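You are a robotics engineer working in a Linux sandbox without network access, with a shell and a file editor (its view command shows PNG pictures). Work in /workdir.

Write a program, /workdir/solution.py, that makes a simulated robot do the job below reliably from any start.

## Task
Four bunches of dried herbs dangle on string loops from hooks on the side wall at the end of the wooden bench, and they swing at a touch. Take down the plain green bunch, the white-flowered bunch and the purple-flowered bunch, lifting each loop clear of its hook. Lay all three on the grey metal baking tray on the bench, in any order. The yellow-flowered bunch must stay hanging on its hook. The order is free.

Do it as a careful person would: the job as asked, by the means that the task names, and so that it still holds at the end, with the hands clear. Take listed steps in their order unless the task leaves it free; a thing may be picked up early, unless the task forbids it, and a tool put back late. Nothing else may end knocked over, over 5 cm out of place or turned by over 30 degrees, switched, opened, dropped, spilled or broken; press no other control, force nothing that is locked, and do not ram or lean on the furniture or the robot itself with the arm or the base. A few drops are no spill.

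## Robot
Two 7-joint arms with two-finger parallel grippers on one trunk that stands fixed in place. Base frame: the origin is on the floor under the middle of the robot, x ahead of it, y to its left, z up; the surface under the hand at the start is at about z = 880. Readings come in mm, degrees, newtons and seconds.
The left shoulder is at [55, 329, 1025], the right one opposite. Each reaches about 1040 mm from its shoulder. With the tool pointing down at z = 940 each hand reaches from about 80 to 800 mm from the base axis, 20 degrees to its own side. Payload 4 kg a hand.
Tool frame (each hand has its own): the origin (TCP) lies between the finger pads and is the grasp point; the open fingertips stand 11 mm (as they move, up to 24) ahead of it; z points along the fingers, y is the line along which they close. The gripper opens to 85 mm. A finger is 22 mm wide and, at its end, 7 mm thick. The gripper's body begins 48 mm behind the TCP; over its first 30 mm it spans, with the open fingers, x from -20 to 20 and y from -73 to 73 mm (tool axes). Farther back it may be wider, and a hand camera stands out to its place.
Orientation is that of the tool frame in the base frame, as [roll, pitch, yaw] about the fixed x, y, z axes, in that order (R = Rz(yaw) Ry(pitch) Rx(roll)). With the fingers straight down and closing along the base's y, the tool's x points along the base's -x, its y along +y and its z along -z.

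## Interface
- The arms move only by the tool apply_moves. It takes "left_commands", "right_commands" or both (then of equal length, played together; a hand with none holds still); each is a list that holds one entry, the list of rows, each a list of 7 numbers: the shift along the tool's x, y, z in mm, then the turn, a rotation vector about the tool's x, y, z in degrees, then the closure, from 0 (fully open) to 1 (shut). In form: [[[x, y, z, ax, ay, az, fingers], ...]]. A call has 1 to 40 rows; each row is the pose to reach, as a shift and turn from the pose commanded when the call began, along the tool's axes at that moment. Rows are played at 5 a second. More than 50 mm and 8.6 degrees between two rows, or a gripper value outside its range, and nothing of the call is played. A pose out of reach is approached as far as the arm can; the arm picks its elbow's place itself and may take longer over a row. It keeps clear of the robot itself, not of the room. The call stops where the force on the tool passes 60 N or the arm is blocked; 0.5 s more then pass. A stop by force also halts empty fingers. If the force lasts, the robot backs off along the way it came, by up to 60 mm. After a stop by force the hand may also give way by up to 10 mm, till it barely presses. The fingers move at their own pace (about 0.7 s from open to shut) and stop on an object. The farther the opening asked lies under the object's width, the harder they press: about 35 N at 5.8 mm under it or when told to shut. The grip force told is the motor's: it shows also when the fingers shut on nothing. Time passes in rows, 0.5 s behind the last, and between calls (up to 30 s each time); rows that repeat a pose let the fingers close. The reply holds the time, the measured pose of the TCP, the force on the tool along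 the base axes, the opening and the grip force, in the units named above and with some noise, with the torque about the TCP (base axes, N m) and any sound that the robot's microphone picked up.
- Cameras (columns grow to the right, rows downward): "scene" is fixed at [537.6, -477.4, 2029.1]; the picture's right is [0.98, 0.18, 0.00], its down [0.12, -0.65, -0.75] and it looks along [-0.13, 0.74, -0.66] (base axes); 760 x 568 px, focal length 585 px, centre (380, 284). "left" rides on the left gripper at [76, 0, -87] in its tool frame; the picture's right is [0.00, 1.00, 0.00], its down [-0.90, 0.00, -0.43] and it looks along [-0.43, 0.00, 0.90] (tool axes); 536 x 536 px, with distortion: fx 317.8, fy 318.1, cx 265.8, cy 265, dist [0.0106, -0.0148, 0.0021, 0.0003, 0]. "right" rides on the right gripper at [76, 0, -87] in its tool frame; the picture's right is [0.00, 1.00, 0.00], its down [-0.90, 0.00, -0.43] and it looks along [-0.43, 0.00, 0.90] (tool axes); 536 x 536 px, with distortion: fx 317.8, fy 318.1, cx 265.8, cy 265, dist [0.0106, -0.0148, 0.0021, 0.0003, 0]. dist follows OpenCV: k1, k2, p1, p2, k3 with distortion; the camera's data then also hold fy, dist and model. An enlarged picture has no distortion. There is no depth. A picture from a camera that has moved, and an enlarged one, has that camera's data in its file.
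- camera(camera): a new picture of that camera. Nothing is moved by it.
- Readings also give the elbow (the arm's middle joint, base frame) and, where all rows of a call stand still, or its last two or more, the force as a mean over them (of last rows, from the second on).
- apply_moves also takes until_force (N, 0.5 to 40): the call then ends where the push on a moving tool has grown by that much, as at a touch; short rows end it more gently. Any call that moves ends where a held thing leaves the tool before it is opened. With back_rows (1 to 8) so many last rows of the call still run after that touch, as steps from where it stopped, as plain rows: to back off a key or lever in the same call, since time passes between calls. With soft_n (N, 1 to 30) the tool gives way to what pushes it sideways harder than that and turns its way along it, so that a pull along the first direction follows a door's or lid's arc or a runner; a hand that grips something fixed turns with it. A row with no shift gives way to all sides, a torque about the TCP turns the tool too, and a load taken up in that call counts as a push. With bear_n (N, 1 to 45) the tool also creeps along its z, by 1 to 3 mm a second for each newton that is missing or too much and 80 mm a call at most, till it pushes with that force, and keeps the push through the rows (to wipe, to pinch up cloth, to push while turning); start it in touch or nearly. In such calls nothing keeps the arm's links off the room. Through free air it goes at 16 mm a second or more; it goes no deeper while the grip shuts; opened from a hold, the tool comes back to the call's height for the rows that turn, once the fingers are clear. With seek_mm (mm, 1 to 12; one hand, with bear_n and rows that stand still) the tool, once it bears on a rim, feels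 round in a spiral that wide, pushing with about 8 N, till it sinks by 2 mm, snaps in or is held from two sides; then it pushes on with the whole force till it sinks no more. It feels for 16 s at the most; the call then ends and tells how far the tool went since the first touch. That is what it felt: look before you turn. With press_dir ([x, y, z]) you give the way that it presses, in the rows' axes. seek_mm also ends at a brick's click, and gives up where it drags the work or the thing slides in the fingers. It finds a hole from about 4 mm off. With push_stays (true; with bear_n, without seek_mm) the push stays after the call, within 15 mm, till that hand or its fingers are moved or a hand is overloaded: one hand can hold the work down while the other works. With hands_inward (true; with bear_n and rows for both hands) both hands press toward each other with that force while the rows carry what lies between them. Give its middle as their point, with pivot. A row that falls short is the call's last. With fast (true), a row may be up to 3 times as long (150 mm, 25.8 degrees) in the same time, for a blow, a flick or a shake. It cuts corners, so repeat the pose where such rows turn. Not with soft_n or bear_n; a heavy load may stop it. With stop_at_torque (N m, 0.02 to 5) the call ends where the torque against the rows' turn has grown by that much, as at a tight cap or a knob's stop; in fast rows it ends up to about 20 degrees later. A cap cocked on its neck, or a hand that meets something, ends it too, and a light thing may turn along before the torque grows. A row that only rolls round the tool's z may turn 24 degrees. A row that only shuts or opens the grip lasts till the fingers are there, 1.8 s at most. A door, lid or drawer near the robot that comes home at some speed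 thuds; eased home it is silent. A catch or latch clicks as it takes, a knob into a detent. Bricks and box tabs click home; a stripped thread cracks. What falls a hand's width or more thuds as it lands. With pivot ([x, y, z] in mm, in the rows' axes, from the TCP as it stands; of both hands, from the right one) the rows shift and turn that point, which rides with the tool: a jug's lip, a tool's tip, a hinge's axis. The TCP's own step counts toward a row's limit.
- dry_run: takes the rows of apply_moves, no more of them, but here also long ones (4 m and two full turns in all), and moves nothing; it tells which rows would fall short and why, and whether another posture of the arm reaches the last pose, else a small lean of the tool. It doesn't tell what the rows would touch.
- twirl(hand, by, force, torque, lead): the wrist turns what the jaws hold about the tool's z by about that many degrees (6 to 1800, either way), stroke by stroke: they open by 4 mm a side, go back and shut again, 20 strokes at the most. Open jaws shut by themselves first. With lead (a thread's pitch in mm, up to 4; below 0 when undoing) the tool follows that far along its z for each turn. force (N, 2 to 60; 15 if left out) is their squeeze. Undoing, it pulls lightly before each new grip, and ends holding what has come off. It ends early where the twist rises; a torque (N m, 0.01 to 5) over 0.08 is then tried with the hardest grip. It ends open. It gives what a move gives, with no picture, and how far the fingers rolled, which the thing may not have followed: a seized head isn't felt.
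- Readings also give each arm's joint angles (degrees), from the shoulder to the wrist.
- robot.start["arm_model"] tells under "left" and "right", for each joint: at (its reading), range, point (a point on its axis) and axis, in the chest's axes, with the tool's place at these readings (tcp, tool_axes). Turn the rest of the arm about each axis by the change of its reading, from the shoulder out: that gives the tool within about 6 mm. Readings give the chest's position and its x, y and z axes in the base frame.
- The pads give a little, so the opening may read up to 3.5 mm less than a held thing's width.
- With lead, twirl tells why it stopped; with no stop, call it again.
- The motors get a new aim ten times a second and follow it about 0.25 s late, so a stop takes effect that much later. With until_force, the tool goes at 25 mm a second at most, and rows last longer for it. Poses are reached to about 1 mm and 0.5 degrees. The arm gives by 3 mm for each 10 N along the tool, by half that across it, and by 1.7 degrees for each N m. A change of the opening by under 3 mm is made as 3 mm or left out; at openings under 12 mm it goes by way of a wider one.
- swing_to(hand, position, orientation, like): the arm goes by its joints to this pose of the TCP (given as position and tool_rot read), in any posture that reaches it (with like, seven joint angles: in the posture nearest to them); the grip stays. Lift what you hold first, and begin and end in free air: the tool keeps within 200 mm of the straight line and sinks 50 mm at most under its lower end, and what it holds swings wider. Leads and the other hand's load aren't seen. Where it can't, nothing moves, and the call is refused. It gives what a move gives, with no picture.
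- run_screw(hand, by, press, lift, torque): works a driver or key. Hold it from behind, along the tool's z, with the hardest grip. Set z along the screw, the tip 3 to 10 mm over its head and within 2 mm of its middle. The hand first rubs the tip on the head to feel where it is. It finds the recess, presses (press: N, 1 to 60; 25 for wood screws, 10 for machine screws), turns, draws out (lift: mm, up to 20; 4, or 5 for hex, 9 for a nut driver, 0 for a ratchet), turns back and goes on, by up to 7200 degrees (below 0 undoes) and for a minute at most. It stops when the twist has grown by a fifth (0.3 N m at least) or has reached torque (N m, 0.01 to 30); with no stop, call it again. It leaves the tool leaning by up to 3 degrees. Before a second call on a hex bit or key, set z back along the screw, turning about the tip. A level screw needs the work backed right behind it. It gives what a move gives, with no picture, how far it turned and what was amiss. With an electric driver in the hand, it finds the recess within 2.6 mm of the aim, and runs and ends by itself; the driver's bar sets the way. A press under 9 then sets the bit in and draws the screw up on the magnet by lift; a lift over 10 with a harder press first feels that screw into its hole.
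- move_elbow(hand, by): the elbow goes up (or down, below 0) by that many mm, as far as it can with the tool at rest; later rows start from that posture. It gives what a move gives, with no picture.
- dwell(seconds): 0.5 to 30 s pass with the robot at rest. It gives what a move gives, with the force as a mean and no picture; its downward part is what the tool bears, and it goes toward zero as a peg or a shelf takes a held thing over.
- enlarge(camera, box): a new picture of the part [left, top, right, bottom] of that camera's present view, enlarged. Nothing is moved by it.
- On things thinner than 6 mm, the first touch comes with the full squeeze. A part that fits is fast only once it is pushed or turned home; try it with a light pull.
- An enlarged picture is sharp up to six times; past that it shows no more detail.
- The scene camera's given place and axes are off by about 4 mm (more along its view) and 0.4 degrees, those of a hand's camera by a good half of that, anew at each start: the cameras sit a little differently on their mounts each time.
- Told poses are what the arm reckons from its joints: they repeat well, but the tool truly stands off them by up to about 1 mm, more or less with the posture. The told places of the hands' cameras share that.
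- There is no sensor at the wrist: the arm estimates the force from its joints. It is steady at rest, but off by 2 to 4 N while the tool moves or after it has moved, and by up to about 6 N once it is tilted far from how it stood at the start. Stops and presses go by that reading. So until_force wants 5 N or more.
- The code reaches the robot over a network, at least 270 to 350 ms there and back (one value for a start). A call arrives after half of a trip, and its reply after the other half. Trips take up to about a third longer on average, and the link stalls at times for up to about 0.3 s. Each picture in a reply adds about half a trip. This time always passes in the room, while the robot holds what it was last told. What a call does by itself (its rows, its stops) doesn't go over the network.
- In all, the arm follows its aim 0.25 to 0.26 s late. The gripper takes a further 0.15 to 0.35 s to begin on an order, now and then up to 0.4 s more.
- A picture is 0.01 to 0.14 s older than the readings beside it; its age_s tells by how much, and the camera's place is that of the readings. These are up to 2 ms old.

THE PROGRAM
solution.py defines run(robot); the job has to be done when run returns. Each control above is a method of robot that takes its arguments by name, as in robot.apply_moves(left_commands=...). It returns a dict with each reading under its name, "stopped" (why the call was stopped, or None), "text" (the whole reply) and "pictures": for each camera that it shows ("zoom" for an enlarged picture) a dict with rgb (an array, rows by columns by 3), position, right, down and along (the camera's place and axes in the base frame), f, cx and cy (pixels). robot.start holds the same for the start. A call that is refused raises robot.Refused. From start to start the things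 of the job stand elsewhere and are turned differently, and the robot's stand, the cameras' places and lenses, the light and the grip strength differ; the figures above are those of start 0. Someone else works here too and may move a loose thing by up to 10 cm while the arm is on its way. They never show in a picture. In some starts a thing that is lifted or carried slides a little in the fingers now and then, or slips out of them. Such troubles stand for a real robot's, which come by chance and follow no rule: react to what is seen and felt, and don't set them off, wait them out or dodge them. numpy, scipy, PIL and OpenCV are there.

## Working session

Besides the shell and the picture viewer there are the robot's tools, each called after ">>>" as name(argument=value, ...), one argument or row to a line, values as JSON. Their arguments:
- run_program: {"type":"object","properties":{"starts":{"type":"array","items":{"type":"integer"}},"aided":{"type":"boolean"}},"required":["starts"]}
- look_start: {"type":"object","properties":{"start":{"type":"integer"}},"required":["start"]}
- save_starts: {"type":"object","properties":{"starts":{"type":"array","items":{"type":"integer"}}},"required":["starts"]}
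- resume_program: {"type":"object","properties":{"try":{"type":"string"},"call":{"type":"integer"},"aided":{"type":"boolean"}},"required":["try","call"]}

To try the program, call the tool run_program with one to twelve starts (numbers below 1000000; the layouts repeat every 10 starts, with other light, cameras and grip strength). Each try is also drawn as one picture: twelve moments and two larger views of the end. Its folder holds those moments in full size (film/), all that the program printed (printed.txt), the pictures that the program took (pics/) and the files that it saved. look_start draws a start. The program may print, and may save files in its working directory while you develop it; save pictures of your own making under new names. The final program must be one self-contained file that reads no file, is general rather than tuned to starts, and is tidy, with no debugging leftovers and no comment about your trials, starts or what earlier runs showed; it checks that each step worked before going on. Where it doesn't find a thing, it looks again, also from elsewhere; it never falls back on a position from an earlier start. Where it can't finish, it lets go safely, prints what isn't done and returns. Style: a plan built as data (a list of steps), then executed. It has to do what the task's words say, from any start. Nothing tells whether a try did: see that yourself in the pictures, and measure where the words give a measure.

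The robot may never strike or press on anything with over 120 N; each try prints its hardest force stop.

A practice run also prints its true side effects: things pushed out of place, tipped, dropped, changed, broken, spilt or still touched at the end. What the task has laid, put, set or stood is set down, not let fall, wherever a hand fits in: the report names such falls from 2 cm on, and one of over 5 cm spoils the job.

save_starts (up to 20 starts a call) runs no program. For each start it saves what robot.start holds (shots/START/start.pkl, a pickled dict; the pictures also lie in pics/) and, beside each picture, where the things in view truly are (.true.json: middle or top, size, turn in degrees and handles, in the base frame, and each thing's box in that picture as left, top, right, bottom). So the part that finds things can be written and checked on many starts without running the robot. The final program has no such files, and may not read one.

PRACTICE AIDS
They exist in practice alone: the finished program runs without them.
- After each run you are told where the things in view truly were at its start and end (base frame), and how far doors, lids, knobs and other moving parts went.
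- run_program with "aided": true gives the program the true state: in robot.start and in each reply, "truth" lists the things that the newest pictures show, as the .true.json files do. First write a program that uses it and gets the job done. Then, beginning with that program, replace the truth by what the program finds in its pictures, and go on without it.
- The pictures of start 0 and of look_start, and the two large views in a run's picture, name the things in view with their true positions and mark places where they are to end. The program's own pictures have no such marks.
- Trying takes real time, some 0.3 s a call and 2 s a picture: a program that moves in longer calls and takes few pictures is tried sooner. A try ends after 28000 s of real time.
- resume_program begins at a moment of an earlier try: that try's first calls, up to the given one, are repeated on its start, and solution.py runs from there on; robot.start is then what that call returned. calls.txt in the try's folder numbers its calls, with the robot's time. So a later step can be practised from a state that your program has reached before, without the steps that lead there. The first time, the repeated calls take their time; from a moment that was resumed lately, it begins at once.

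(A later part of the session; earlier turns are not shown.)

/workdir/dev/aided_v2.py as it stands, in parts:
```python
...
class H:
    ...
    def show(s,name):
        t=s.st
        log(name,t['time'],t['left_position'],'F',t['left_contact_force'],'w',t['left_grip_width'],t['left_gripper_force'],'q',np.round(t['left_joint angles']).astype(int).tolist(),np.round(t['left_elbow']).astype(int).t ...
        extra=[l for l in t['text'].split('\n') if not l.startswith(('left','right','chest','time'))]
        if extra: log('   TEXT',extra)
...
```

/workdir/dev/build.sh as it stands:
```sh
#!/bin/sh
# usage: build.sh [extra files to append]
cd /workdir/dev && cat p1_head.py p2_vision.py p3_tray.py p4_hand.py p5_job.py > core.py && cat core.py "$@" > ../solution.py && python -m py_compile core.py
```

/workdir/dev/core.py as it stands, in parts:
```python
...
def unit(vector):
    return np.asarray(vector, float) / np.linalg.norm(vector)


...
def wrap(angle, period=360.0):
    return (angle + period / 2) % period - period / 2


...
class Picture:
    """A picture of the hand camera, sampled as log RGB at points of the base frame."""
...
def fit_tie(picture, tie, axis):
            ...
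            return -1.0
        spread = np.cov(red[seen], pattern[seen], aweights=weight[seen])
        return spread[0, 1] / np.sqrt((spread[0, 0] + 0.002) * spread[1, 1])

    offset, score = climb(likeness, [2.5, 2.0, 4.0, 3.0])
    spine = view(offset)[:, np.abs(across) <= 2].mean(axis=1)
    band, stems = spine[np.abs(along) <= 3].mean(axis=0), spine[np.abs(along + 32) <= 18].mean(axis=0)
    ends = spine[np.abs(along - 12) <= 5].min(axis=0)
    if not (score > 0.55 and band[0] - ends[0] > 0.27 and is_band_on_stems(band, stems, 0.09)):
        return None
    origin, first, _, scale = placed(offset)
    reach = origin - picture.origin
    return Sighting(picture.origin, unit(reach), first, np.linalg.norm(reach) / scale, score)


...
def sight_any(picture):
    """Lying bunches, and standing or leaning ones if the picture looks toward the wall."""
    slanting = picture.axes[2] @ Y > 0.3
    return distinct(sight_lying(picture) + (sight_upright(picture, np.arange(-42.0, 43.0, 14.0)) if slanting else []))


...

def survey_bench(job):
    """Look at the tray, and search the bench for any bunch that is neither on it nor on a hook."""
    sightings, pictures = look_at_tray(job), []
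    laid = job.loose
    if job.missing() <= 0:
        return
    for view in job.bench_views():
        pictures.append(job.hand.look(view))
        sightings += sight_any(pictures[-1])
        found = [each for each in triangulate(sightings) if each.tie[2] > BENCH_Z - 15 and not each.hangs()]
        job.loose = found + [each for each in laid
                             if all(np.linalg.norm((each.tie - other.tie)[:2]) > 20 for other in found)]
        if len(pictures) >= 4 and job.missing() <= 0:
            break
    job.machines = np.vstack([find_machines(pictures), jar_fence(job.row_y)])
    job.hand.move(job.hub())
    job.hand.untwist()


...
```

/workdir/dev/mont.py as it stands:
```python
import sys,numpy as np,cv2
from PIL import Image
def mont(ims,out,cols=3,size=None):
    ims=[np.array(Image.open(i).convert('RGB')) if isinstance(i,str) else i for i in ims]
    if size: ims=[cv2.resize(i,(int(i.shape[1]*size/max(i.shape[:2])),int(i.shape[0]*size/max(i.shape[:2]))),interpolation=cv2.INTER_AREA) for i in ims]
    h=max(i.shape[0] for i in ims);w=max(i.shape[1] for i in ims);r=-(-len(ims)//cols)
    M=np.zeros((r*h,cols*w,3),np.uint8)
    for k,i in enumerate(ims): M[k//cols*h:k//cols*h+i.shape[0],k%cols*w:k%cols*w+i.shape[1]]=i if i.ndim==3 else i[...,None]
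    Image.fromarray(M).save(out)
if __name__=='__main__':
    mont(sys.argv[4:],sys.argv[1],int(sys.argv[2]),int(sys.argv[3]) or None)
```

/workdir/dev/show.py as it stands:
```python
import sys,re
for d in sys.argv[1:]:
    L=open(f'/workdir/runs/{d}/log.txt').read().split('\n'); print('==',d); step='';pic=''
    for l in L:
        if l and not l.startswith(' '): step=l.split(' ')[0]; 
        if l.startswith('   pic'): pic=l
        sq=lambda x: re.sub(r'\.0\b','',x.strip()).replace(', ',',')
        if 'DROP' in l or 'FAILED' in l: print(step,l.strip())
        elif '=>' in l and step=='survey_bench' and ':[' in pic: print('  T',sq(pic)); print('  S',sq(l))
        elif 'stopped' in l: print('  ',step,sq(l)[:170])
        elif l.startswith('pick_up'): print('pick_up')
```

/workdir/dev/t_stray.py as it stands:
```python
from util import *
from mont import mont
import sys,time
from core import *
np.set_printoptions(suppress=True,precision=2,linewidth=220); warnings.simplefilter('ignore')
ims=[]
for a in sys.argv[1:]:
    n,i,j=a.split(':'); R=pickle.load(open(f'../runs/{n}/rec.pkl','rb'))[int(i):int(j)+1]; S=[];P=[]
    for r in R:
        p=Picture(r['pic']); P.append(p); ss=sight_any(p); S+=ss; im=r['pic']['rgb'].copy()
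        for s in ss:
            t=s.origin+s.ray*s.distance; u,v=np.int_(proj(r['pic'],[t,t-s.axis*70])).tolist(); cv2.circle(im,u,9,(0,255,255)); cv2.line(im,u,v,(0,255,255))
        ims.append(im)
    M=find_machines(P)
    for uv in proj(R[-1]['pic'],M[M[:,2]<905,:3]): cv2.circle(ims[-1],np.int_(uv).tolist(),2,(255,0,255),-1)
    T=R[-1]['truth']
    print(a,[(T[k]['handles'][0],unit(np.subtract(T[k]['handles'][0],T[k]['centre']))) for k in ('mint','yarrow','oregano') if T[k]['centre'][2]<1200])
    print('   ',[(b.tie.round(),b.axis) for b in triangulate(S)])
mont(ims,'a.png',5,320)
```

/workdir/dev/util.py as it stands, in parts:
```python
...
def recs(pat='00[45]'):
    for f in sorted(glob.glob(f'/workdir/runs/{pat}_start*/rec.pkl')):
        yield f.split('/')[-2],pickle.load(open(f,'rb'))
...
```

```bash
cd /workdir/dev && python show.py 009_start9 009_start1 009_start3
```

```text
== 009_start9
carry_to_hub DROP
carry_to_hub FAILED
  T pic 11 yarrow:[632,774,892]/42/99 [365,303] -92
  S => [364. 302.] 88 slot 0 [([648,789,866],[0.77,0.61,-0.18],None)] cpu 14.7
pick_up
pick_up FAILED
  T pic 18 yarrow:[632,774,892]/42/99 [365,303] -92
  S => [364. 302.] 88 slot 0 [([637,777,891],[0.77,0.62,-0.16],None)] cpu 14.3
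pick_up
   lay_down apply 248.9 [362,277,928] F [-1,0,2] w 56.1 23.5 q [56,23,24,115,23,63,-134] [161,190,1408] stopped in row 11 (left hand): the force on the tool changed by as muc
  T pic 23 yarrow:[361,379,900]/91/98 [365,303] -92
  S => [364. 303.] 88 slot 0 [([361,381,899],[-0.09,1,-0],0)] cpu 3.1
   unhook apply 295.1 [420,676,1359] F [0,0,2] w 17.5 0.1 q [-131,-22,-99,95,73,55,-100] [162,194,1410] stopped in row 1 (left hand): the held thing left the tool; the comman heard
unhook FAILED
  T pic 34 yarrow:[361,379,900]/91/98 oregano:[-93,542,16]/132/98 [365,303] -92
  S => [364. 303.] 88 slot 0 [([364,381,908],[-0.03,1,-0.08],0),([258,489,910],[0.73,-0.68,-0.07],None)] cpu 13.1
pick_up
pick_up FAILED
  T pic 53 yarrow:[361,379,900]/91/98 oregano:[-93,542,16]/132/98 [365,303] -92
  S => [364. 303.] 88 slot 0 [([363,381,907],[-0.03,1,-0.09],0)] cpu 43.1
carry_to_hub DROP
carry_to_hub FAILED
  T pic 71 mint:[445,266,900]/-73/99 yarrow:[365,379,900]/100/98 oregano:[-93,542,16]/132/98 [365,303] -92
  S => [364. 303.] 88 slot 0 [([446,262,904],[0.27,-0.96,-0.1],None),([425,438,930],[0.12,0.99,0.01],None),([367,382,906],[-0.22,0.97,-0.09],None)] cpu 55.5
== 009_start1
carry_to_hub DROP
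carry_to_hub FAILED
  T pic 13 yarrow:[392,368,1110]/0/0 [361,325] 98
  S => [359. 321.] 98 slot 0 [([394,362,1104],[0,0,1],None)] cpu 24.6
pick_up
   lay_down apply 181.6 [349,395,917] F [0,0,0] w 29.2 17.4 q [-9,12,22,122,-24,54,-50] [152,351,1435] stopped in row 11 (left hand): the force on the tool changed by as muc
  T pic 18 yarrow:[349,405,899]/97/99 [360,330] 98
  S => [359. 326.] 98 slot 0 [([349,405,899],[-0.19,0.98,0],0)] cpu 3.1
carry_to_hub DROP
carry_to_hub FAILED
  T pic 26 yarrow:[354,397,900]/95/98 oregano:[481,194,907]/-74/95 [360,330] 98
  S => [359. 326.] 98 slot 0 [([357,396,908],[-0.1,0.99,-0.08],0),([483,188,914],[0.19,-0.98,-0.06],None)] cpu 14
pick_up
   lay_down apply 341.4 [404,408,918] F [-2,3,0] w 21.6 25.4 q [105,-30,113,116,18,51,-105] [128,528,1390] stopped in row 11 (left hand): the force on the tool changed by as muc
  T pic 31 yarrow:[354,397,900]/95/98 oregano:[404,401,901]/111/98 [360,330] 98
  S => [359. 326.] 98 slot -1 [([357,397,899],[-0.14,0.99,0],0),([403,400,899],[-0.38,0.93,0],-1)] cpu 3.6
carry_to_hub DROP
carry_to_hub FAILED
  T pic 39 mint:[454,638,934]/77/89 yarrow:[354,397,900]/95/98 oregano:[394,401,900]/113/98 [360,330] 98
  S => [359. 326.] 98 slot -1 [([357,396,907],[-0.1,0.99,-0.09],0),([395,401,906],[-0.39,0.92,-0.09],-1),([455,639,932],[0.21,0.98,0.02],None)] cpu 18
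pick_up
pick_up FAILED
  T pic 46 mint:[454,638,934]/77/89 yarrow:[354,397,900]/95/98 oregano:[394,401,900]/113/98 [360,330] 98
  S => [359. 326.] 98 slot -1 [([357,396,906],[-0.12,0.99,-0.09],0),([396,401,909],[-0.36,0.93,-0.08],-1),([455,637,934],[0.22,0.97,0.03],None)] cpu 18.9
pick_up
   pick_up apply 573.8 [454,630,938] F [-3,0,0] w 27.9 1.6 q [25,39,57,110,17,32,-64] [306,220,1347] stopped in row 2 (left hand): the held thing left the tool; the comman
   lay_down apply 617 [293,389,932] F [-2,2,0] w 23.9 21.5 q [76,17,60,134,25,51,-125] [100,203,1424] stopped in row 9 (left hand): the force on the tool changed by as much
check_laid FAILED
  T pic 57 mint:[293,399,903]/89/97 yarrow:[325,391,900]/108/98 oregano:[364,385,900]/123/98 [360,330] 98
  S => [359. 326.] 98 slot 1 [([293,398,904],[-0.03,0.99,-0.1],1),([365,385,916],[-0.54,0.84,-0.05],None),([327,391,903],[-0.32,0.94,-0.11],0)] cpu 13.1
== 009_start3
carry_to_hub DROP
carry_to_hub FAILED
  T pic 19 yarrow:[373,147,900]/-94/98 [410,219] 61
  S => [409. 221.] 61 slot 0 [] cpu 49.9
carry_to_hub DROP
carry_to_hub FAILED
  T pic 35 yarrow:[372,147,900]/-94/98 oregano:[445,422,915]/110/92 [410,219] 61
  S => [409. 221.] 61 slot 0 [([444,427,918],[-0.36,0.93,-0.04],None)] cpu 59.3
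pick_up
   pick_up apply 366.7 [445,422,924] F [0,0,1] w 22.4 16 q [-8,20,0,105,6,55,-105] [206,358,1418] stopped in row 1 (left hand): the held thing left the tool; the comman
pick_up FAILED
  T pic 51 yarrow:[372,147,900]/-94/98 oregano:[445,422,916]/110/92 [410,219] 61
  S => [408. 221.] 61 slot 0 [([444,427,919],[-0.36,0.93,-0.03],None)] cpu 53.1
pick_up
check_laid FAILED
  T pic 67 yarrow:[330,168,900]/-103/98 oregano:[448,276,900]/78/98 [408,217] 62
  S => [407. 219.] 61 slot 0 [([453,279,904],[0.22,0.97,-0.1],None),([331,164,904],[-0.26,-0.96,-0.1],None)] cpu 43.3
pick_up
   lay_down apply 758.9 [441,281,948] F [-1,2,1] w 11.2 0.2 q [-11,21,-12,101,-8,64,-57] [211,367,1416] stopped in row 4 (left hand): the held thing left the tool; the comman
lay_down FAILED
  T pic 85 yarrow:[436,276,906]/62/95 oregano:[454,267,900]/82/98 [406,213] 61
  S => [405. 215.] 61 slot 0 [([443,275,908],[0.37,0.92,-0.08],0)] cpu 45.7
carry_to_hub DROP
carry_to_hub FAILED
  T pic 101 mint:[708,365,896]/-7/98 yarrow:[436,276,906]/62/95 oregano:[454,267,900]/82/98 [406,213] 61
  S => [405. 215.] 61 slot 0 [([716,369,893],[0.98,-0.1,-0.15],None),([444,275,909],[0.37,0.92,-0.08],0)] cpu 65.1
pick_up
   lay_down apply 1120.7 [490,251,934] F [0,0,0] w 19.2 21 q [2,24,-15,98,12,58,-91] [235,328,1407] stopped in row 9 (left hand): the force on the tool changed by as much
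lay_down FAILED
check_laid FAILED
  T pic 122 mint:[385,298,899]/54/98 yarrow:[436,276,906]/62/96 oregano:[454,267,900]/82/98 [406,213] 61
  S => [405. 216.] 61 slot 1 [([388,300,903],[0.58,0.8,-0.11],1),([444,275,910],[0.41,0.91,-0.08],0)] cpu 53
```

```bash
cd /workdir/dev
sed -i 's/mont(ims,.a.png.,5,320)/mont(ims,"a.png",5,330)/' t_stray.py && python t_stray.py 009_start9:30:34 009_start3:7:11 | cut -c1-300; grep -n -B12 -A1 "FAILED" ../runs/009_start1/log.txt | grep -A14 "^[0-9]*-pick_up" | cut -c1-150 | head -14; grep -B8 "apply 341.4" ../runs/009_start1/log.txt | cut -c1-150
```

```text
009_start9:30:34 [([361.0, 379.0, 900.0], array([-0.01,  0.99, -0.13])), ([-93.0, 542.0, 16.0], array([-0.67,  0.74, -0.13]))]
    [(array([364., 381., 908.]), array([-0.03,  1.  , -0.08])), (array([258., 489., 910.]), array([ 0.73, -0.68, -0.07]))]
009_start3:7:11 [([373.0, 147.0, 900.0], array([-0.07, -0.99, -0.13]))]
    []
215-pick_up (Bunch(tie=array([454.58025565, 638.80480255, 931.80745589]), axis=array([0.20786446, 0.97792539, 0.02131415])),)
216-   dry every row is in reach
217-   apply 460.7 [427, 333, 1199] F [-1, 2, -1] w 85.3 0.0 q [31, 8, 39, 70, -5, 102, 40] [121, 300, 1440] 
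218-   apply 463.5 [355, 301, 1200] F [-1, 2, -1] w 85.3 0.0 q [35, -2, 28, 80, 1, 101, 95] [48, 345, 1445] 
219-   apply 473.1 [410, 479, 1093] F [-1, 2, -1] w 85.3 0.2 q [-55, 45, -100, 86, 55, 117, 175] [215, 578, 1327] 
220-   apply 474.1 [410, 479, 1092] F [-1, 1, 0] w 85.3 0.1 q [-55, 45, -99, 86, 55, 117, 175] [216, 578, 1327] 
221:   FAILED
222-withdraw ()
--
273-   => [359. 325.] 98 slot 1 [([357.0, 396.0, 906.0], [-0.12, 0.99, -0.09], 0), ([396.0, 401.0, 909.0], [-0.36, 0.93, -0.08], -1)] cpu 0.5
274-lay_down ()
275-   apply 614.5 [292, 384, 962] F [-1, 1, -1] w 24.4 23.3 q [82, 10, 62, 131, 28, 60, -128] [80, 250, 1437] 
276-   apply 617.0 [293, 389, 932] F [-2, 2, 0] w 23.9 21.5 q [76, 17, 60, 134, 25, 51, -125] [100, 203, 1424] stopped in row 9 (left hand): the force
277-   apply 618.9 [293, 389, 932] F [-2, 1, 0] w 48.3 0.1 q [76, 16, 60, 134, 25, 51, -125] [98, 208, 1426] 
   apply 322.3 [358, 301, 1230] F [0, 0, 0] w 21.6 25.4 q [105, 6, 102, 74, 4, 107, -91] [58, 277, 1441] 
   pic 28 yarrow:[354, 397, 900]/95/98 oregano:[358, 301, 1211]/97/71 [360.0, 330.0] 98.0
   swing 329.5 [359, 302, 1230] F [-1, 2, 1] w 21.6 25.4 q [87, -1, 71, 74, 11, 108, -102] [68, 334, 1446] 
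   apply 332.2 [407, 396, 1076] F [-1, 2, 0] w 21.6 24.9 q [92, -19, 97, 97, 5, 78, -100] [77, 460, 1424] 
   pic 29 yarrow:[354, 397, 900]/95/98 oregano:[408, 389, 1059]/112/95 [360.0, 330.0] 98.0
   => [359. 325.] 98 slot -1 [([357.0, 396.0, 908.0], [-0.1, 0.99, -0.08], 0)] cpu 0.6
lay_down ()
   apply 338.2 [407, 398, 963] F [0, 1, -2] w 21.6 25.4 q [100, -26, 107, 112, 13, 58, -103] [107, 505, 1404] 
   apply 341.4 [404, 408, 918] F [-2, 3, 0] w 21.6 25.4 q [105, -30, 113, 116, 18, 51, -105] [128, 528, 1390] stopped in row 11 (left hand): the force
```

View /workdir/dev/a.png

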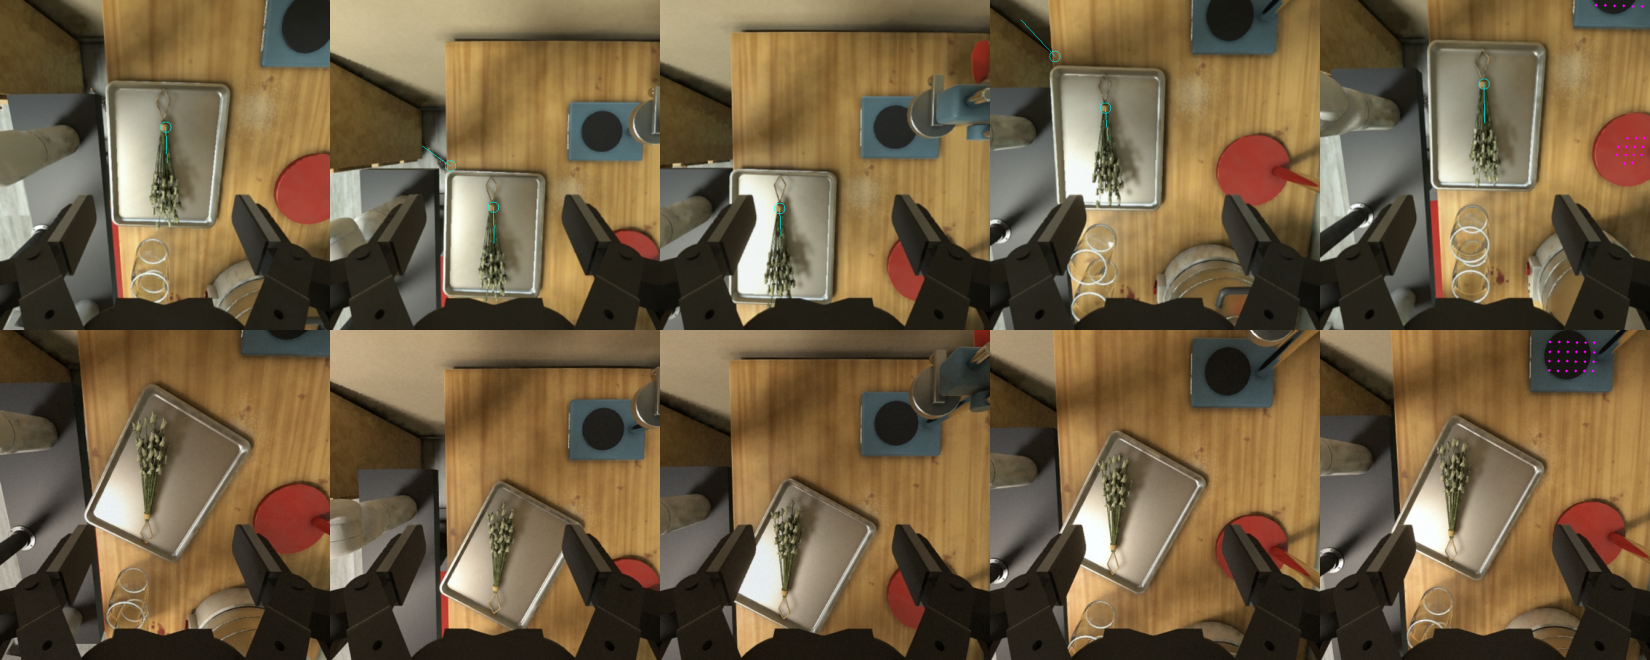

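```bash
cd /workdir/dev && cat > t_feat.py <<'E'
from util import *
import sys
from multiprocessing import Pool
src=open('core.py').read()
a=src.index("    if not (score > 0.55"); b=src.index("\n",a)
exec(src[:a]+"    if not score>0.5:"+src[b:])
warnings.simplefilter('ignore'); cv2.setNumThreads(1)
def work(job):
    n,i,r=job; p=Picture(r['pic']); D=[]; ss=sight_any(p)
    H=[(np.array(r['truth'][k]['handles'][0]),np.array(r['truth'][k]['centre'])) for k in ('mint','yarrow','oregano','tansy')]; got=set()
    def patch(tie,ray,axis): return p.patch(tie,axis,np.arange(-230.,91),unit(np.cross(ray,axis)),np.arange(-60.,61)).astype(np.float16)
    for s in ss:
        d=[np.linalg.norm(np.cross(h-s.origin,s.ray))+99*(s.axis@(h-c)<0) for h,c in H]
        if min(d)<10: got.add(np.argmin(d))
        D.append((n,i,int(min(d)<10),s.score,patch(s.origin+s.ray*s.distance,s.ray,s.axis)))
    for k,(h,c) in enumerate(H):
        if k not in got and 850<h[2]<1200:
            pt=patch(h,unit(h-p.origin),unit(h-c))
            if np.isfinite(pt[160:258,45:76]).all(): D.append((n,i,2,0,pt))
    return D
J=[(n,i,r) for n,rec in recs(sys.argv[1]) for i,r in enumerate(rec) if r['name'] in('survey_bench','check_laid')][::int(sys.argv[2])]
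with Pool(2) as P: D=sum(P.map(work,J),[])
pickle.dump(D,open('/tmp/feat2.pkl','wb')); print(len(J),np.bincount([d[2] for d in D]))
from mont import mont
M=[d for d in D if d[2]==2]; T=sorted([d for d in D if d[2]==1],key=lambda d:d[3])[:13]
mont([np.clip(np.nan_to_num(np.exp(d[4].astype(float))-8),0,255).astype(np.uint8)[::-1] for d in T+M[::max(1,len(M)//26)][:26]],'a.png',13)
E
time OMP_NUM_THREADS=1 python t_feat.py '00[89]' 2
```

```text
122 [1799  127   32]
real	3m21.416s
user	6m21.180s
sys	0m4.264s
```

View /workdir/dev/a.png

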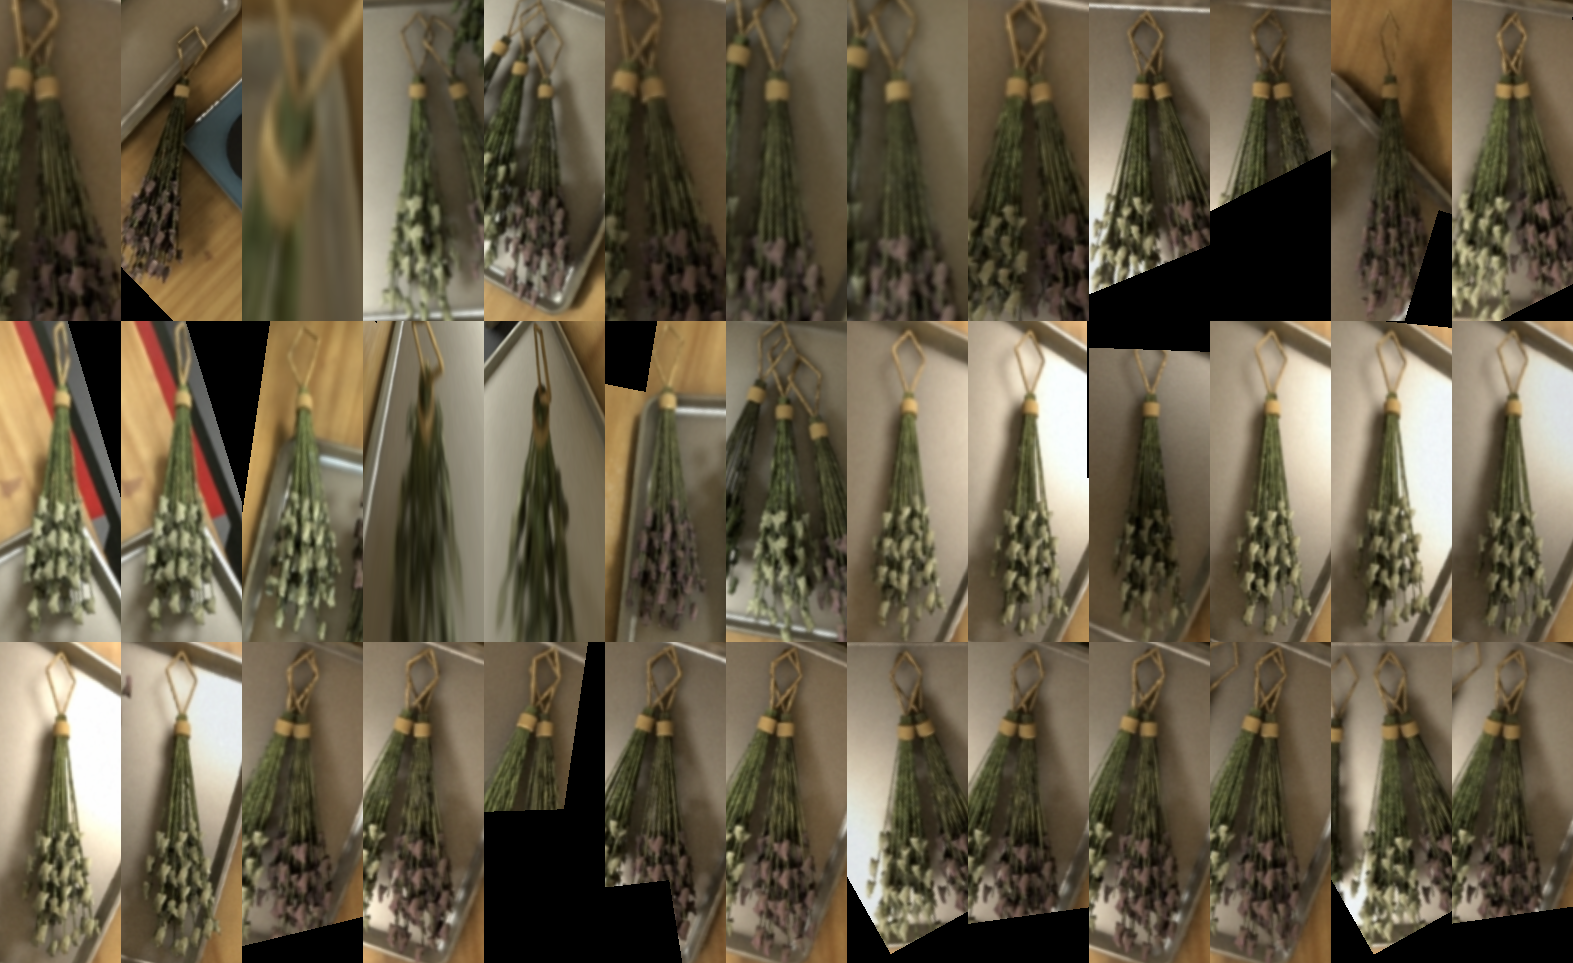

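```bash
cd /workdir/dev && cat build.sh && cat p1_head.py p2_vision.py
```

```text
#!/bin/sh
# usage: build.sh [extra files to append]
cd /workdir/dev && cat p1_head.py p2_vision.py p3_tray.py p4_hand.py p5_job.py > core.py && cat core.py "$@" > ../solution.py && python -m py_compile core.py
"""Take the green, white and purple herb bunches off their hooks and lay them on the baking tray.

The left hand does the work and its camera does the looking. All lengths are in mm and all
angles in degrees, in the base frame; the wall with the hooks is on the robot's left (+y).
"""
import functools
import itertools
import warnings
from collections import Counter, namedtuple
from dataclasses import dataclass, field

import cv2
import numpy as np
from scipy.optimize import linear_sum_assignment, minimize
from scipy.spatial.distance import cdist
from scipy.spatial.transform import Rotation

WANTED = ("white", "purple", "green")
STAYS = "yellow"

# Bench and tray.
BENCH_Z = 880.0
TRAY_FLOOR_Z = BENCH_Z + 7
TRAY_RIM_Z = BENCH_Z + 18
TRAY_HALF = np.array([170.0, 130.0])

# A bunch is a cone of stems. It is measured from its tie, the twine band under the loop.
TIE_TO_HEAD = 226.0
TIE_RADIUS = 12.0
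HEAD_RADIUS = 42.0
TIE_TO_WALL = 50.0

X, Y, Z = np.eye(3)


class Trouble(Exception):
    """A step did not work."""


# ---------------------------------------------------------------- geometry

Pose = namedtuple("Pose", "position axes")


def unit(vector):
    return np.asarray(vector, float) / np.linalg.norm(vector)


def heading(angle):
    """The level unit vector at this angle from +x."""
    return np.array([np.cos(np.radians(angle)), np.sin(np.radians(angle)), 0.0])


def bearing(vector):
    return float(np.degrees(np.arctan2(vector[1], vector[0])))


def wrap(angle, period=360.0):
    return (angle + period / 2) % period - period / 2


def tool_axes(facing, raised):
    """Fingers straight down with the camera on the `facing` side, then raised toward that side."""
    ahead, up = heading(facing), np.radians(raised)
    z = np.sin(up) * ahead - np.cos(up) * Z
    x = np.cos(up) * ahead + np.sin(up) * Z
    return np.column_stack([x, np.cross(z, x), z])


def pose(position, facing=90.0, raised=90.0):
    """By default the fingers point level at the wall, with the camera on top."""
    return Pose(np.array(position, float), tool_axes(facing, raised))


def shifted(start, by):
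    return Pose(start.position + by, start.axes)


def apart(first, second):
    """How much two poses differ, with 3 mm for each degree."""
    turn = np.degrees(Rotation.from_matrix(first.axes.T @ second.axes).magnitude())
    return float(np.linalg.norm(first.position - second.position) + 3 * turn)


def between(start, end, step, turn):
    """Evenly spaced poses after `start`, up to and including `end`."""
    shift = end.position - start.position
    twist = Rotation.from_matrix(start.axes.T @ end.axes).as_rotvec(degrees=True)
    count = max(1, int(np.ceil(max(np.linalg.norm(shift) / step, np.linalg.norm(twist) / turn))))
    return [Pose(start.position + shift * part,
                 start.axes @ Rotation.from_rotvec(twist * part, degrees=True).as_matrix())
            for part in np.arange(1, count + 1) / count]


def along_path(path, step, turn):
    return [each for start, end in zip(path, path[1:]) for each in between(start, end, step, turn)]


def bunch_radius(toward_head):
    return np.interp(toward_head, [0, TIE_TO_HEAD], [TIE_RADIUS, HEAD_RADIUS])


@dataclass(eq=False)
class Bunch:
    tie: np.ndarray
    axis: np.ndarray  # unit vector from the head toward the loop

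    def point(self, toward_head):
        return self.tie - np.multiply.outer(toward_head, self.axis)

    def hangs(self):
        return self.tie[2] > BENCH_Z + TIE_TO_HEAD + 100

    def balls(self):
        """Rows of x, y, z and radius that fill the bunch."""
        spots = np.arange(-60.0, TIE_TO_HEAD - 10, 15)
        return np.column_stack([self.point(spots), bunch_radius(spots)])


@dataclass(eq=False)
class Tray:
    centre: np.ndarray  # at the height of the rim
    yaw: float  # of the long side

    def point(self, along, across):
        return (self.centre + np.multiply.outer(along, heading(self.yaw))
                + np.multiply.outer(across, heading(self.yaw + 90)))

    def local(self, point):
        return np.array([heading(self.yaw), heading(self.yaw + 90)]) @ (point - self.centre)

    def margin(self, point):
        """How far inside the rim a point lies, seen from above."""
        return float(np.min(TRAY_HALF - np.abs(self.local(point))))

    def offset_from(self, other):
        """About how far the rim is from the rim of `other`."""
        turned = np.radians(abs(wrap(self.yaw - other.yaw, 180)))
        return float(np.linalg.norm(self.centre - other.centre) + TRAY_HALF[0] * turned)


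# ---------------------------------------------------------------- pictures

def warmth(colours):
    """High on the orange wood, low on grey metal; light and shade leave it nearly unchanged."""
    return colours[..., 0] - colours[..., 2]


def wood_warmth(colours):
    """The warmth of the bench top in the present light."""
    warm = warmth(colours)
    orange = warm[(warm > 0.65) & (colours[..., 1] - colours[..., 2] > 0.5 * warm)]
    return float(np.percentile(orange, 70)) if len(orange) > 500 else 1.0


class Picture:
    """A picture of the hand camera, sampled as log RGB at points of the base frame."""

    def __init__(self, data, holding=False):
        self.origin = np.array(data["position"], float)
        self.axes = np.array([data["right"], data["down"], data["along"]], float)
        self.focal = data["f"], data.get("fy", data["f"])
        self.centre = data["cx"], data["cy"]
        self.dist = data.get("dist", np.zeros(5))
        self.image = np.log(cv2.GaussianBlur(np.float32(data["rgb"]), (0, 0), 0.6) + 8)
        rows, columns = np.indices(self.image.shape[:2])
        side = np.abs(columns - self.centre[0]) / self.focal[0]
        low = (rows - self.centre[1]) / self.focal[1]
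        if holding:
            fingers = low > 0.07 + 0.6 * np.maximum(side - 0.2, 0)
        else:
            fingers = ((low > 0.14) & (side > 0.33)) | (low > 0.66)
        self.image[fingers] = np.nan
        self.wood = wood_warmth(self.image[~fingers])

    def sample(self, points):
        """Log RGB for a grid of points; NaN outside the picture and behind the fingers."""
        seen = (points - self.origin) @ self.axes.T
        depth = np.maximum(seen[..., 2], 1.0)
        x, y = np.clip(seen[..., 0] / depth, -1.2, 1.2), np.clip(seen[..., 1] / depth, -1.2, 1.2)
        k1, k2, p1, p2, k3 = self.dist
        r2 = x * x + y * y
        radial = 1 + r2 * (k1 + r2 * (k2 + r2 * k3))
        u = (x * radial + 2 * p1 * x * y + p2 * (r2 + 2 * x * x)) * self.focal[0] + self.centre[0]
        v = (y * radial + 2 * p2 * x * y + p1 * (r2 + 2 * y * y)) * self.focal[1] + self.centre[1]
        return cv2.remap(self.image, np.float32(u), np.float32(v), cv2.INTER_LINEAR,
                         borderMode=cv2.BORDER_CONSTANT, borderValue=(np.nan,) * 3)

    def patch(self, origin, first, rows, second, columns):
        """The plane origin + rows * first + columns * second as an image."""
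        return self.sample(origin + rows[:, None, None] * first + columns[None, :, None] * second)


def turned_image(image, angle):
    """The square image with its row and column axes turned by `angle` about its middle."""
    size = image.shape[0]
    matrix = cv2.getRotationMatrix2D(((size - 1) / 2, (size - 1) / 2), -float(angle), 1.0)
    return cv2.warpAffine(image, matrix, (size, size), borderMode=cv2.BORDER_CONSTANT)


def turned_axes(first, second, angle):
    cos, sin = heading(angle)[:2]
    return cos * first + sin * second, cos * second - sin * first


def climb(score, steps):
    """The offset near zero with the highest score, and that score."""
    simplex = np.vstack([np.zeros(len(steps)), np.diag(steps)])
    best = minimize(lambda offset: -score(offset), simplex[0], method="Nelder-Mead",
                    options={"initial_simplex": simplex, "xatol": 0.05, "fatol": 1e-4, "maxfev": 250})
    return best.x, -best.fun


# ---------------------------------------------------------------- finding bunches

HEAD_COLOURS = {"green": (-0.75, -0.13, 0.15), "white": (-0.5, -0.06, 0.1),
                "purple": (-0.8, 0.06, -0.04), "yellow": (-0.5, 0.03, 0.49)}

Sighting = namedtuple("Sighting", "origin ray axis distance score")


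def tie_pattern(pitch):
    """Dark cut ends, the pale tie and the widening dark stems, along and across a bunch."""
    along, across = np.arange(-70.0, 28.1, pitch), np.arange(-22.0, 22.1, pitch)
    s, t = along[:, None], np.abs(across)[None, :]
    ends = np.minimum(np.minimum(s - 7, 17 - s), 4.5 - t)
    stems = np.minimum(-8 - s, 5 - 0.13 * s - t)
    return along, across, np.float32(-1 / (1 + np.exp(-1.3 * np.maximum(ends, stems))))


def is_band_on_stems(band, stems, redder):
    """True if the first colour is that of twine and the second that of green stems."""
    step = band - stems
    return (step[0] > 0.25 and step[0] - step[1] > redder and warmth(band) > 0.4
            and stems[1] - stems[0] > -0.2 and stems[1] - stems[2] > 0.2)


def fit_tie(picture, tie, axis):
    """Refine a rough tie to a sighting; None if it is no tie on green stems."""
    along, across, pattern = tie_pattern(1.0)
    weight = 1 + 5 * np.exp(-(along[:, None] / 22) ** 2 - (across[None, :] / 9) ** 2)
    side = unit(np.cross(tie - picture.origin, axis))

    def placed(offset):
        return (tie + offset[0] * axis + offset[1] * side, *turned_axes(axis, side, offset[2]),
                np.exp(np.clip(offset[3] / 30, -0.35, 0.35)))

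    def view(offset):
        origin, first, second, scale = placed(offset)
        return picture.patch(origin, first, along * scale, second, across * scale)

    def likeness(offset):
        red = view(offset)[..., 0]
        seen = np.isfinite(red)
        if seen.mean() < 0.8:
            return -1.0
        spread = np.cov(red[seen], pattern[seen], aweights=weight[seen])
        return spread[0, 1] / np.sqrt((spread[0, 0] + 0.002) * spread[1, 1])

    offset, score = climb(likeness, [2.5, 2.0, 4.0, 3.0])
    spine = view(offset)[:, np.abs(across) <= 2].mean(axis=1)
    band, stems = spine[np.abs(along) <= 3].mean(axis=0), spine[np.abs(along + 32) <= 18].mean(axis=0)
    ends = spine[np.abs(along - 12) <= 5].min(axis=0)
    if not (score > 0.55 and band[0] - ends[0] > 0.27 and is_band_on_stems(band, stems, 0.09)):
        return None
    origin, first, _, scale = placed(offset)
    reach = origin - picture.origin
    return Sighting(picture.origin, unit(reach), first, np.linalg.norm(reach) / scale, score)


def sight_ties(picture, normal, up, distances, turns):
    """Ties in one picture, on planes at these distances, with the loop turned this far from `up`."""
    pitch = 2.0
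    along, across, pattern = tie_pattern(pitch)
    side = np.cross(normal, up)
    rough = []
    for distance in distances:
        middle = picture.origin + picture.axes[2] * distance / (picture.axes[2] @ normal)
        count = int(1.25 * distance / pitch)
        grid = np.arange(-count, count + 1) * pitch
        red = picture.patch(middle, up, grid, side, grid)[..., 0]
        if not np.isfinite(red).any():
            continue
        red = np.nan_to_num(red - np.nanmedian(red))
        for turn in turns:
            image = turned_image(red, turn)
            match = cv2.matchTemplate(image, pattern, cv2.TM_CCOEFF_NORMED)
            contrast = cv2.matchTemplate(image, pattern, cv2.TM_CCOEFF) / (pattern.var() * pattern.size)
            match[contrast < 0.2] = 0
            peaks = (match > 0.5) & (match == cv2.dilate(match, np.ones((9, 9), np.uint8)))
            first, second = turned_axes(up, side, turn)
            rough += [(match[row, column],
                       middle + (grid[row] - along[0]) * first + (grid[column] - across[0]) * second, first)
                      for row, column in zip(*np.nonzero(peaks))]
    tried, found = [], []
    for _, tie, axis in sorted(rough, key=lambda each: -each[0]):
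        ray, near = unit(tie - picture.origin), 10 / np.linalg.norm(tie - picture.origin)
        if len(tried) < 40 and all(np.linalg.norm(ray - other) > near for other in tried):
            spine = picture.patch(tie, axis, np.array([-2.0, 0, 2, -16, -24, -32, -40, -48]),
                                  np.cross(normal, axis), np.array([-3.0, 0, 3])).mean(axis=1)
            if is_band_on_stems(spine[:3].mean(axis=0), spine[3:].mean(axis=0), 0.05):
                tried.append(ray)
                found.append(fit_tie(picture, tie, axis))
    return distinct(filter(None, found))


def distinct(sightings):
    """The best sighting of each tie in one picture, best first."""
    kept = []
    for each in sorted(sightings, key=lambda each: -each.score):
        if all(np.linalg.norm(each.ray - other.ray) * other.distance > 18 for other in kept):
            kept.append(each)
    return kept


def sight_lying(picture):
    height = picture.origin[2] - TRAY_FLOOR_Z - TIE_RADIUS
    return sight_ties(picture, -Z, Y, [height], np.arange(0.0, 360.0, 12.0))


def sight_upright(picture, turns=(0.0,)):
    return sight_ties(picture, Y, Z, (190, 240, 300, 375, 470, 590), turns)


def sight_any(picture):
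    """Lying bunches, and standing or leaning ones if the picture looks toward the wall."""
    slanting = picture.axes[2] @ Y > 0.3
    return distinct(sight_lying(picture) + (sight_upright(picture, np.arange(-42.0, 43.0, 14.0)) if slanting else []))


def on_plane(sighting, point, normal):
    return sighting.origin + sighting.ray * ((point - sighting.origin) @ normal) / (sighting.ray @ normal)


def resight(picture, bunch):
    """The bunch with its tie put right sideways by a close picture; None if it is not there."""
    reach = bunch.tie - picture.origin
    normal = unit(reach - bunch.axis * (reach @ bunch.axis))
    for each in sight_ties(picture, normal, bunch.axis, [reach @ normal], (-12.0, 0.0, 12.0)):
        tie = on_plane(each, bunch.tie, normal)
        if np.linalg.norm(tie - bunch.tie) < 30:
            return Bunch(tie, bunch.axis)
    return None


def resting_axes(height):
    """The axes that a bunch can have with its tie this high over the bench."""
    if height > TIE_TO_HEAD - 10:
        return Z[None]
    rise = np.arcsin(max(height - 5, 0) / np.hypot(TIE_TO_HEAD, HEAD_RADIUS)) - np.arctan2(HEAD_RADIUS, TIE_TO_HEAD)
    turns = np.radians(np.arange(360))
    return np.cos(rise) * np.column_stack([np.cos(turns), np.sin(turns), 0 * turns]) + np.sin(rise) * Z


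def meet(sightings):
    """The bunch that explains sightings from several places, or None if they disagree."""
    flats = [np.eye(3) - np.outer(each.ray, each.ray) for each in sightings]
    tie = np.linalg.lstsq(sum(flats), sum(flat @ each.origin for flat, each in zip(flats, sightings)),
                          rcond=None)[0]
    for flat, each in zip(flats, sightings):
        size = (tie - each.origin) @ each.ray / each.distance
        if np.linalg.norm(flat @ (tie - each.origin)) > 5 or not 0.65 < size < 1.5:
            return None
    axes = resting_axes(tie[2] - BENCH_Z)
    agreement = np.array([axes @ unit(flat @ each.axis) / np.linalg.norm(axes @ flat, axis=1)
                          for flat, each in zip(flats, sightings)])
    best = np.argmax(agreement.sum(axis=0))
    return Bunch(tie, axes[best]) if agreement[:, best].min() > 0.9 else None


def triangulate(sightings):
    """The bunches whose ties are seen from at least two places, the surest first."""
    def elsewhere(sighting, group):
        return all(np.linalg.norm(sighting.origin - other.origin) > 35 for other in group)

    options = []
    for first, second in itertools.combinations(sightings, 2):
        group = [first, second]
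        if elsewhere(second, [first]) and meet(group):
            for each in sightings:
                if elsewhere(each, group) and meet(group + [each]):
                    group.append(each)
            bunch = meet(group)
            sizes = [np.linalg.norm(bunch.tie - each.origin) / each.distance for each in group]
            options.append((sum(each.score for each in group) - np.abs(np.log(sizes)).sum(), bunch, group))
    used, bunches = set(), []
    for _, bunch, group in sorted(options, key=lambda option: -option[0]):
        if used.isdisjoint(map(id, group)) and all(np.linalg.norm(bunch.tie - each.tie) > 18 for each in bunches):
            used.update(map(id, group))
            bunches.append(bunch)
    return bunches


def head_colour(pictures, bunch):
    """Lightness, redness and yellowness of a hanging head, as log ratios to the wall behind it."""
    pixels = []
    for picture in pictures:
        wall = picture.patch(bunch.tie, Z, np.arange(-40.0, 20, 4), X, np.arange(-60.0, 61, 4))
        head = picture.patch(bunch.tie - 170 * Z, Z, np.arange(-30.0, 31), X, np.arange(-18.0, 19))
        if np.isfinite(wall).any():
            pixels.append(head[np.isfinite(head[..., 0])] - np.nanmedian(wall, axis=(0, 1)))
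    red, green, blue = np.vstack(pixels + [np.zeros((1, 3))]).T
    return np.median([green, red - green, green - blue], axis=1)


def name_bunches(pictures, bunches, known):
    """The hanging bunches by the colour of their heads; one that is `known` keeps its name."""
    def unlike(bunch, name):
        if name in known and np.linalg.norm(known[name].tie - bunch.tie) < 40:
            return 0.0
        return np.linalg.norm((head_colour(pictures, bunch) - HEAD_COLOURS[name]) * [0.15, 1.5, 1])

    names = list(HEAD_COLOURS)
    misfit = np.array([[unlike(bunch, name) for name in names] for bunch in bunches]).reshape(-1, len(names))
    return {names[column]: Bunch(bunches[row].tie, Z)
            for row, column in zip(*linear_sum_assignment(misfit)) if misfit[row, column] < 0.25}
```

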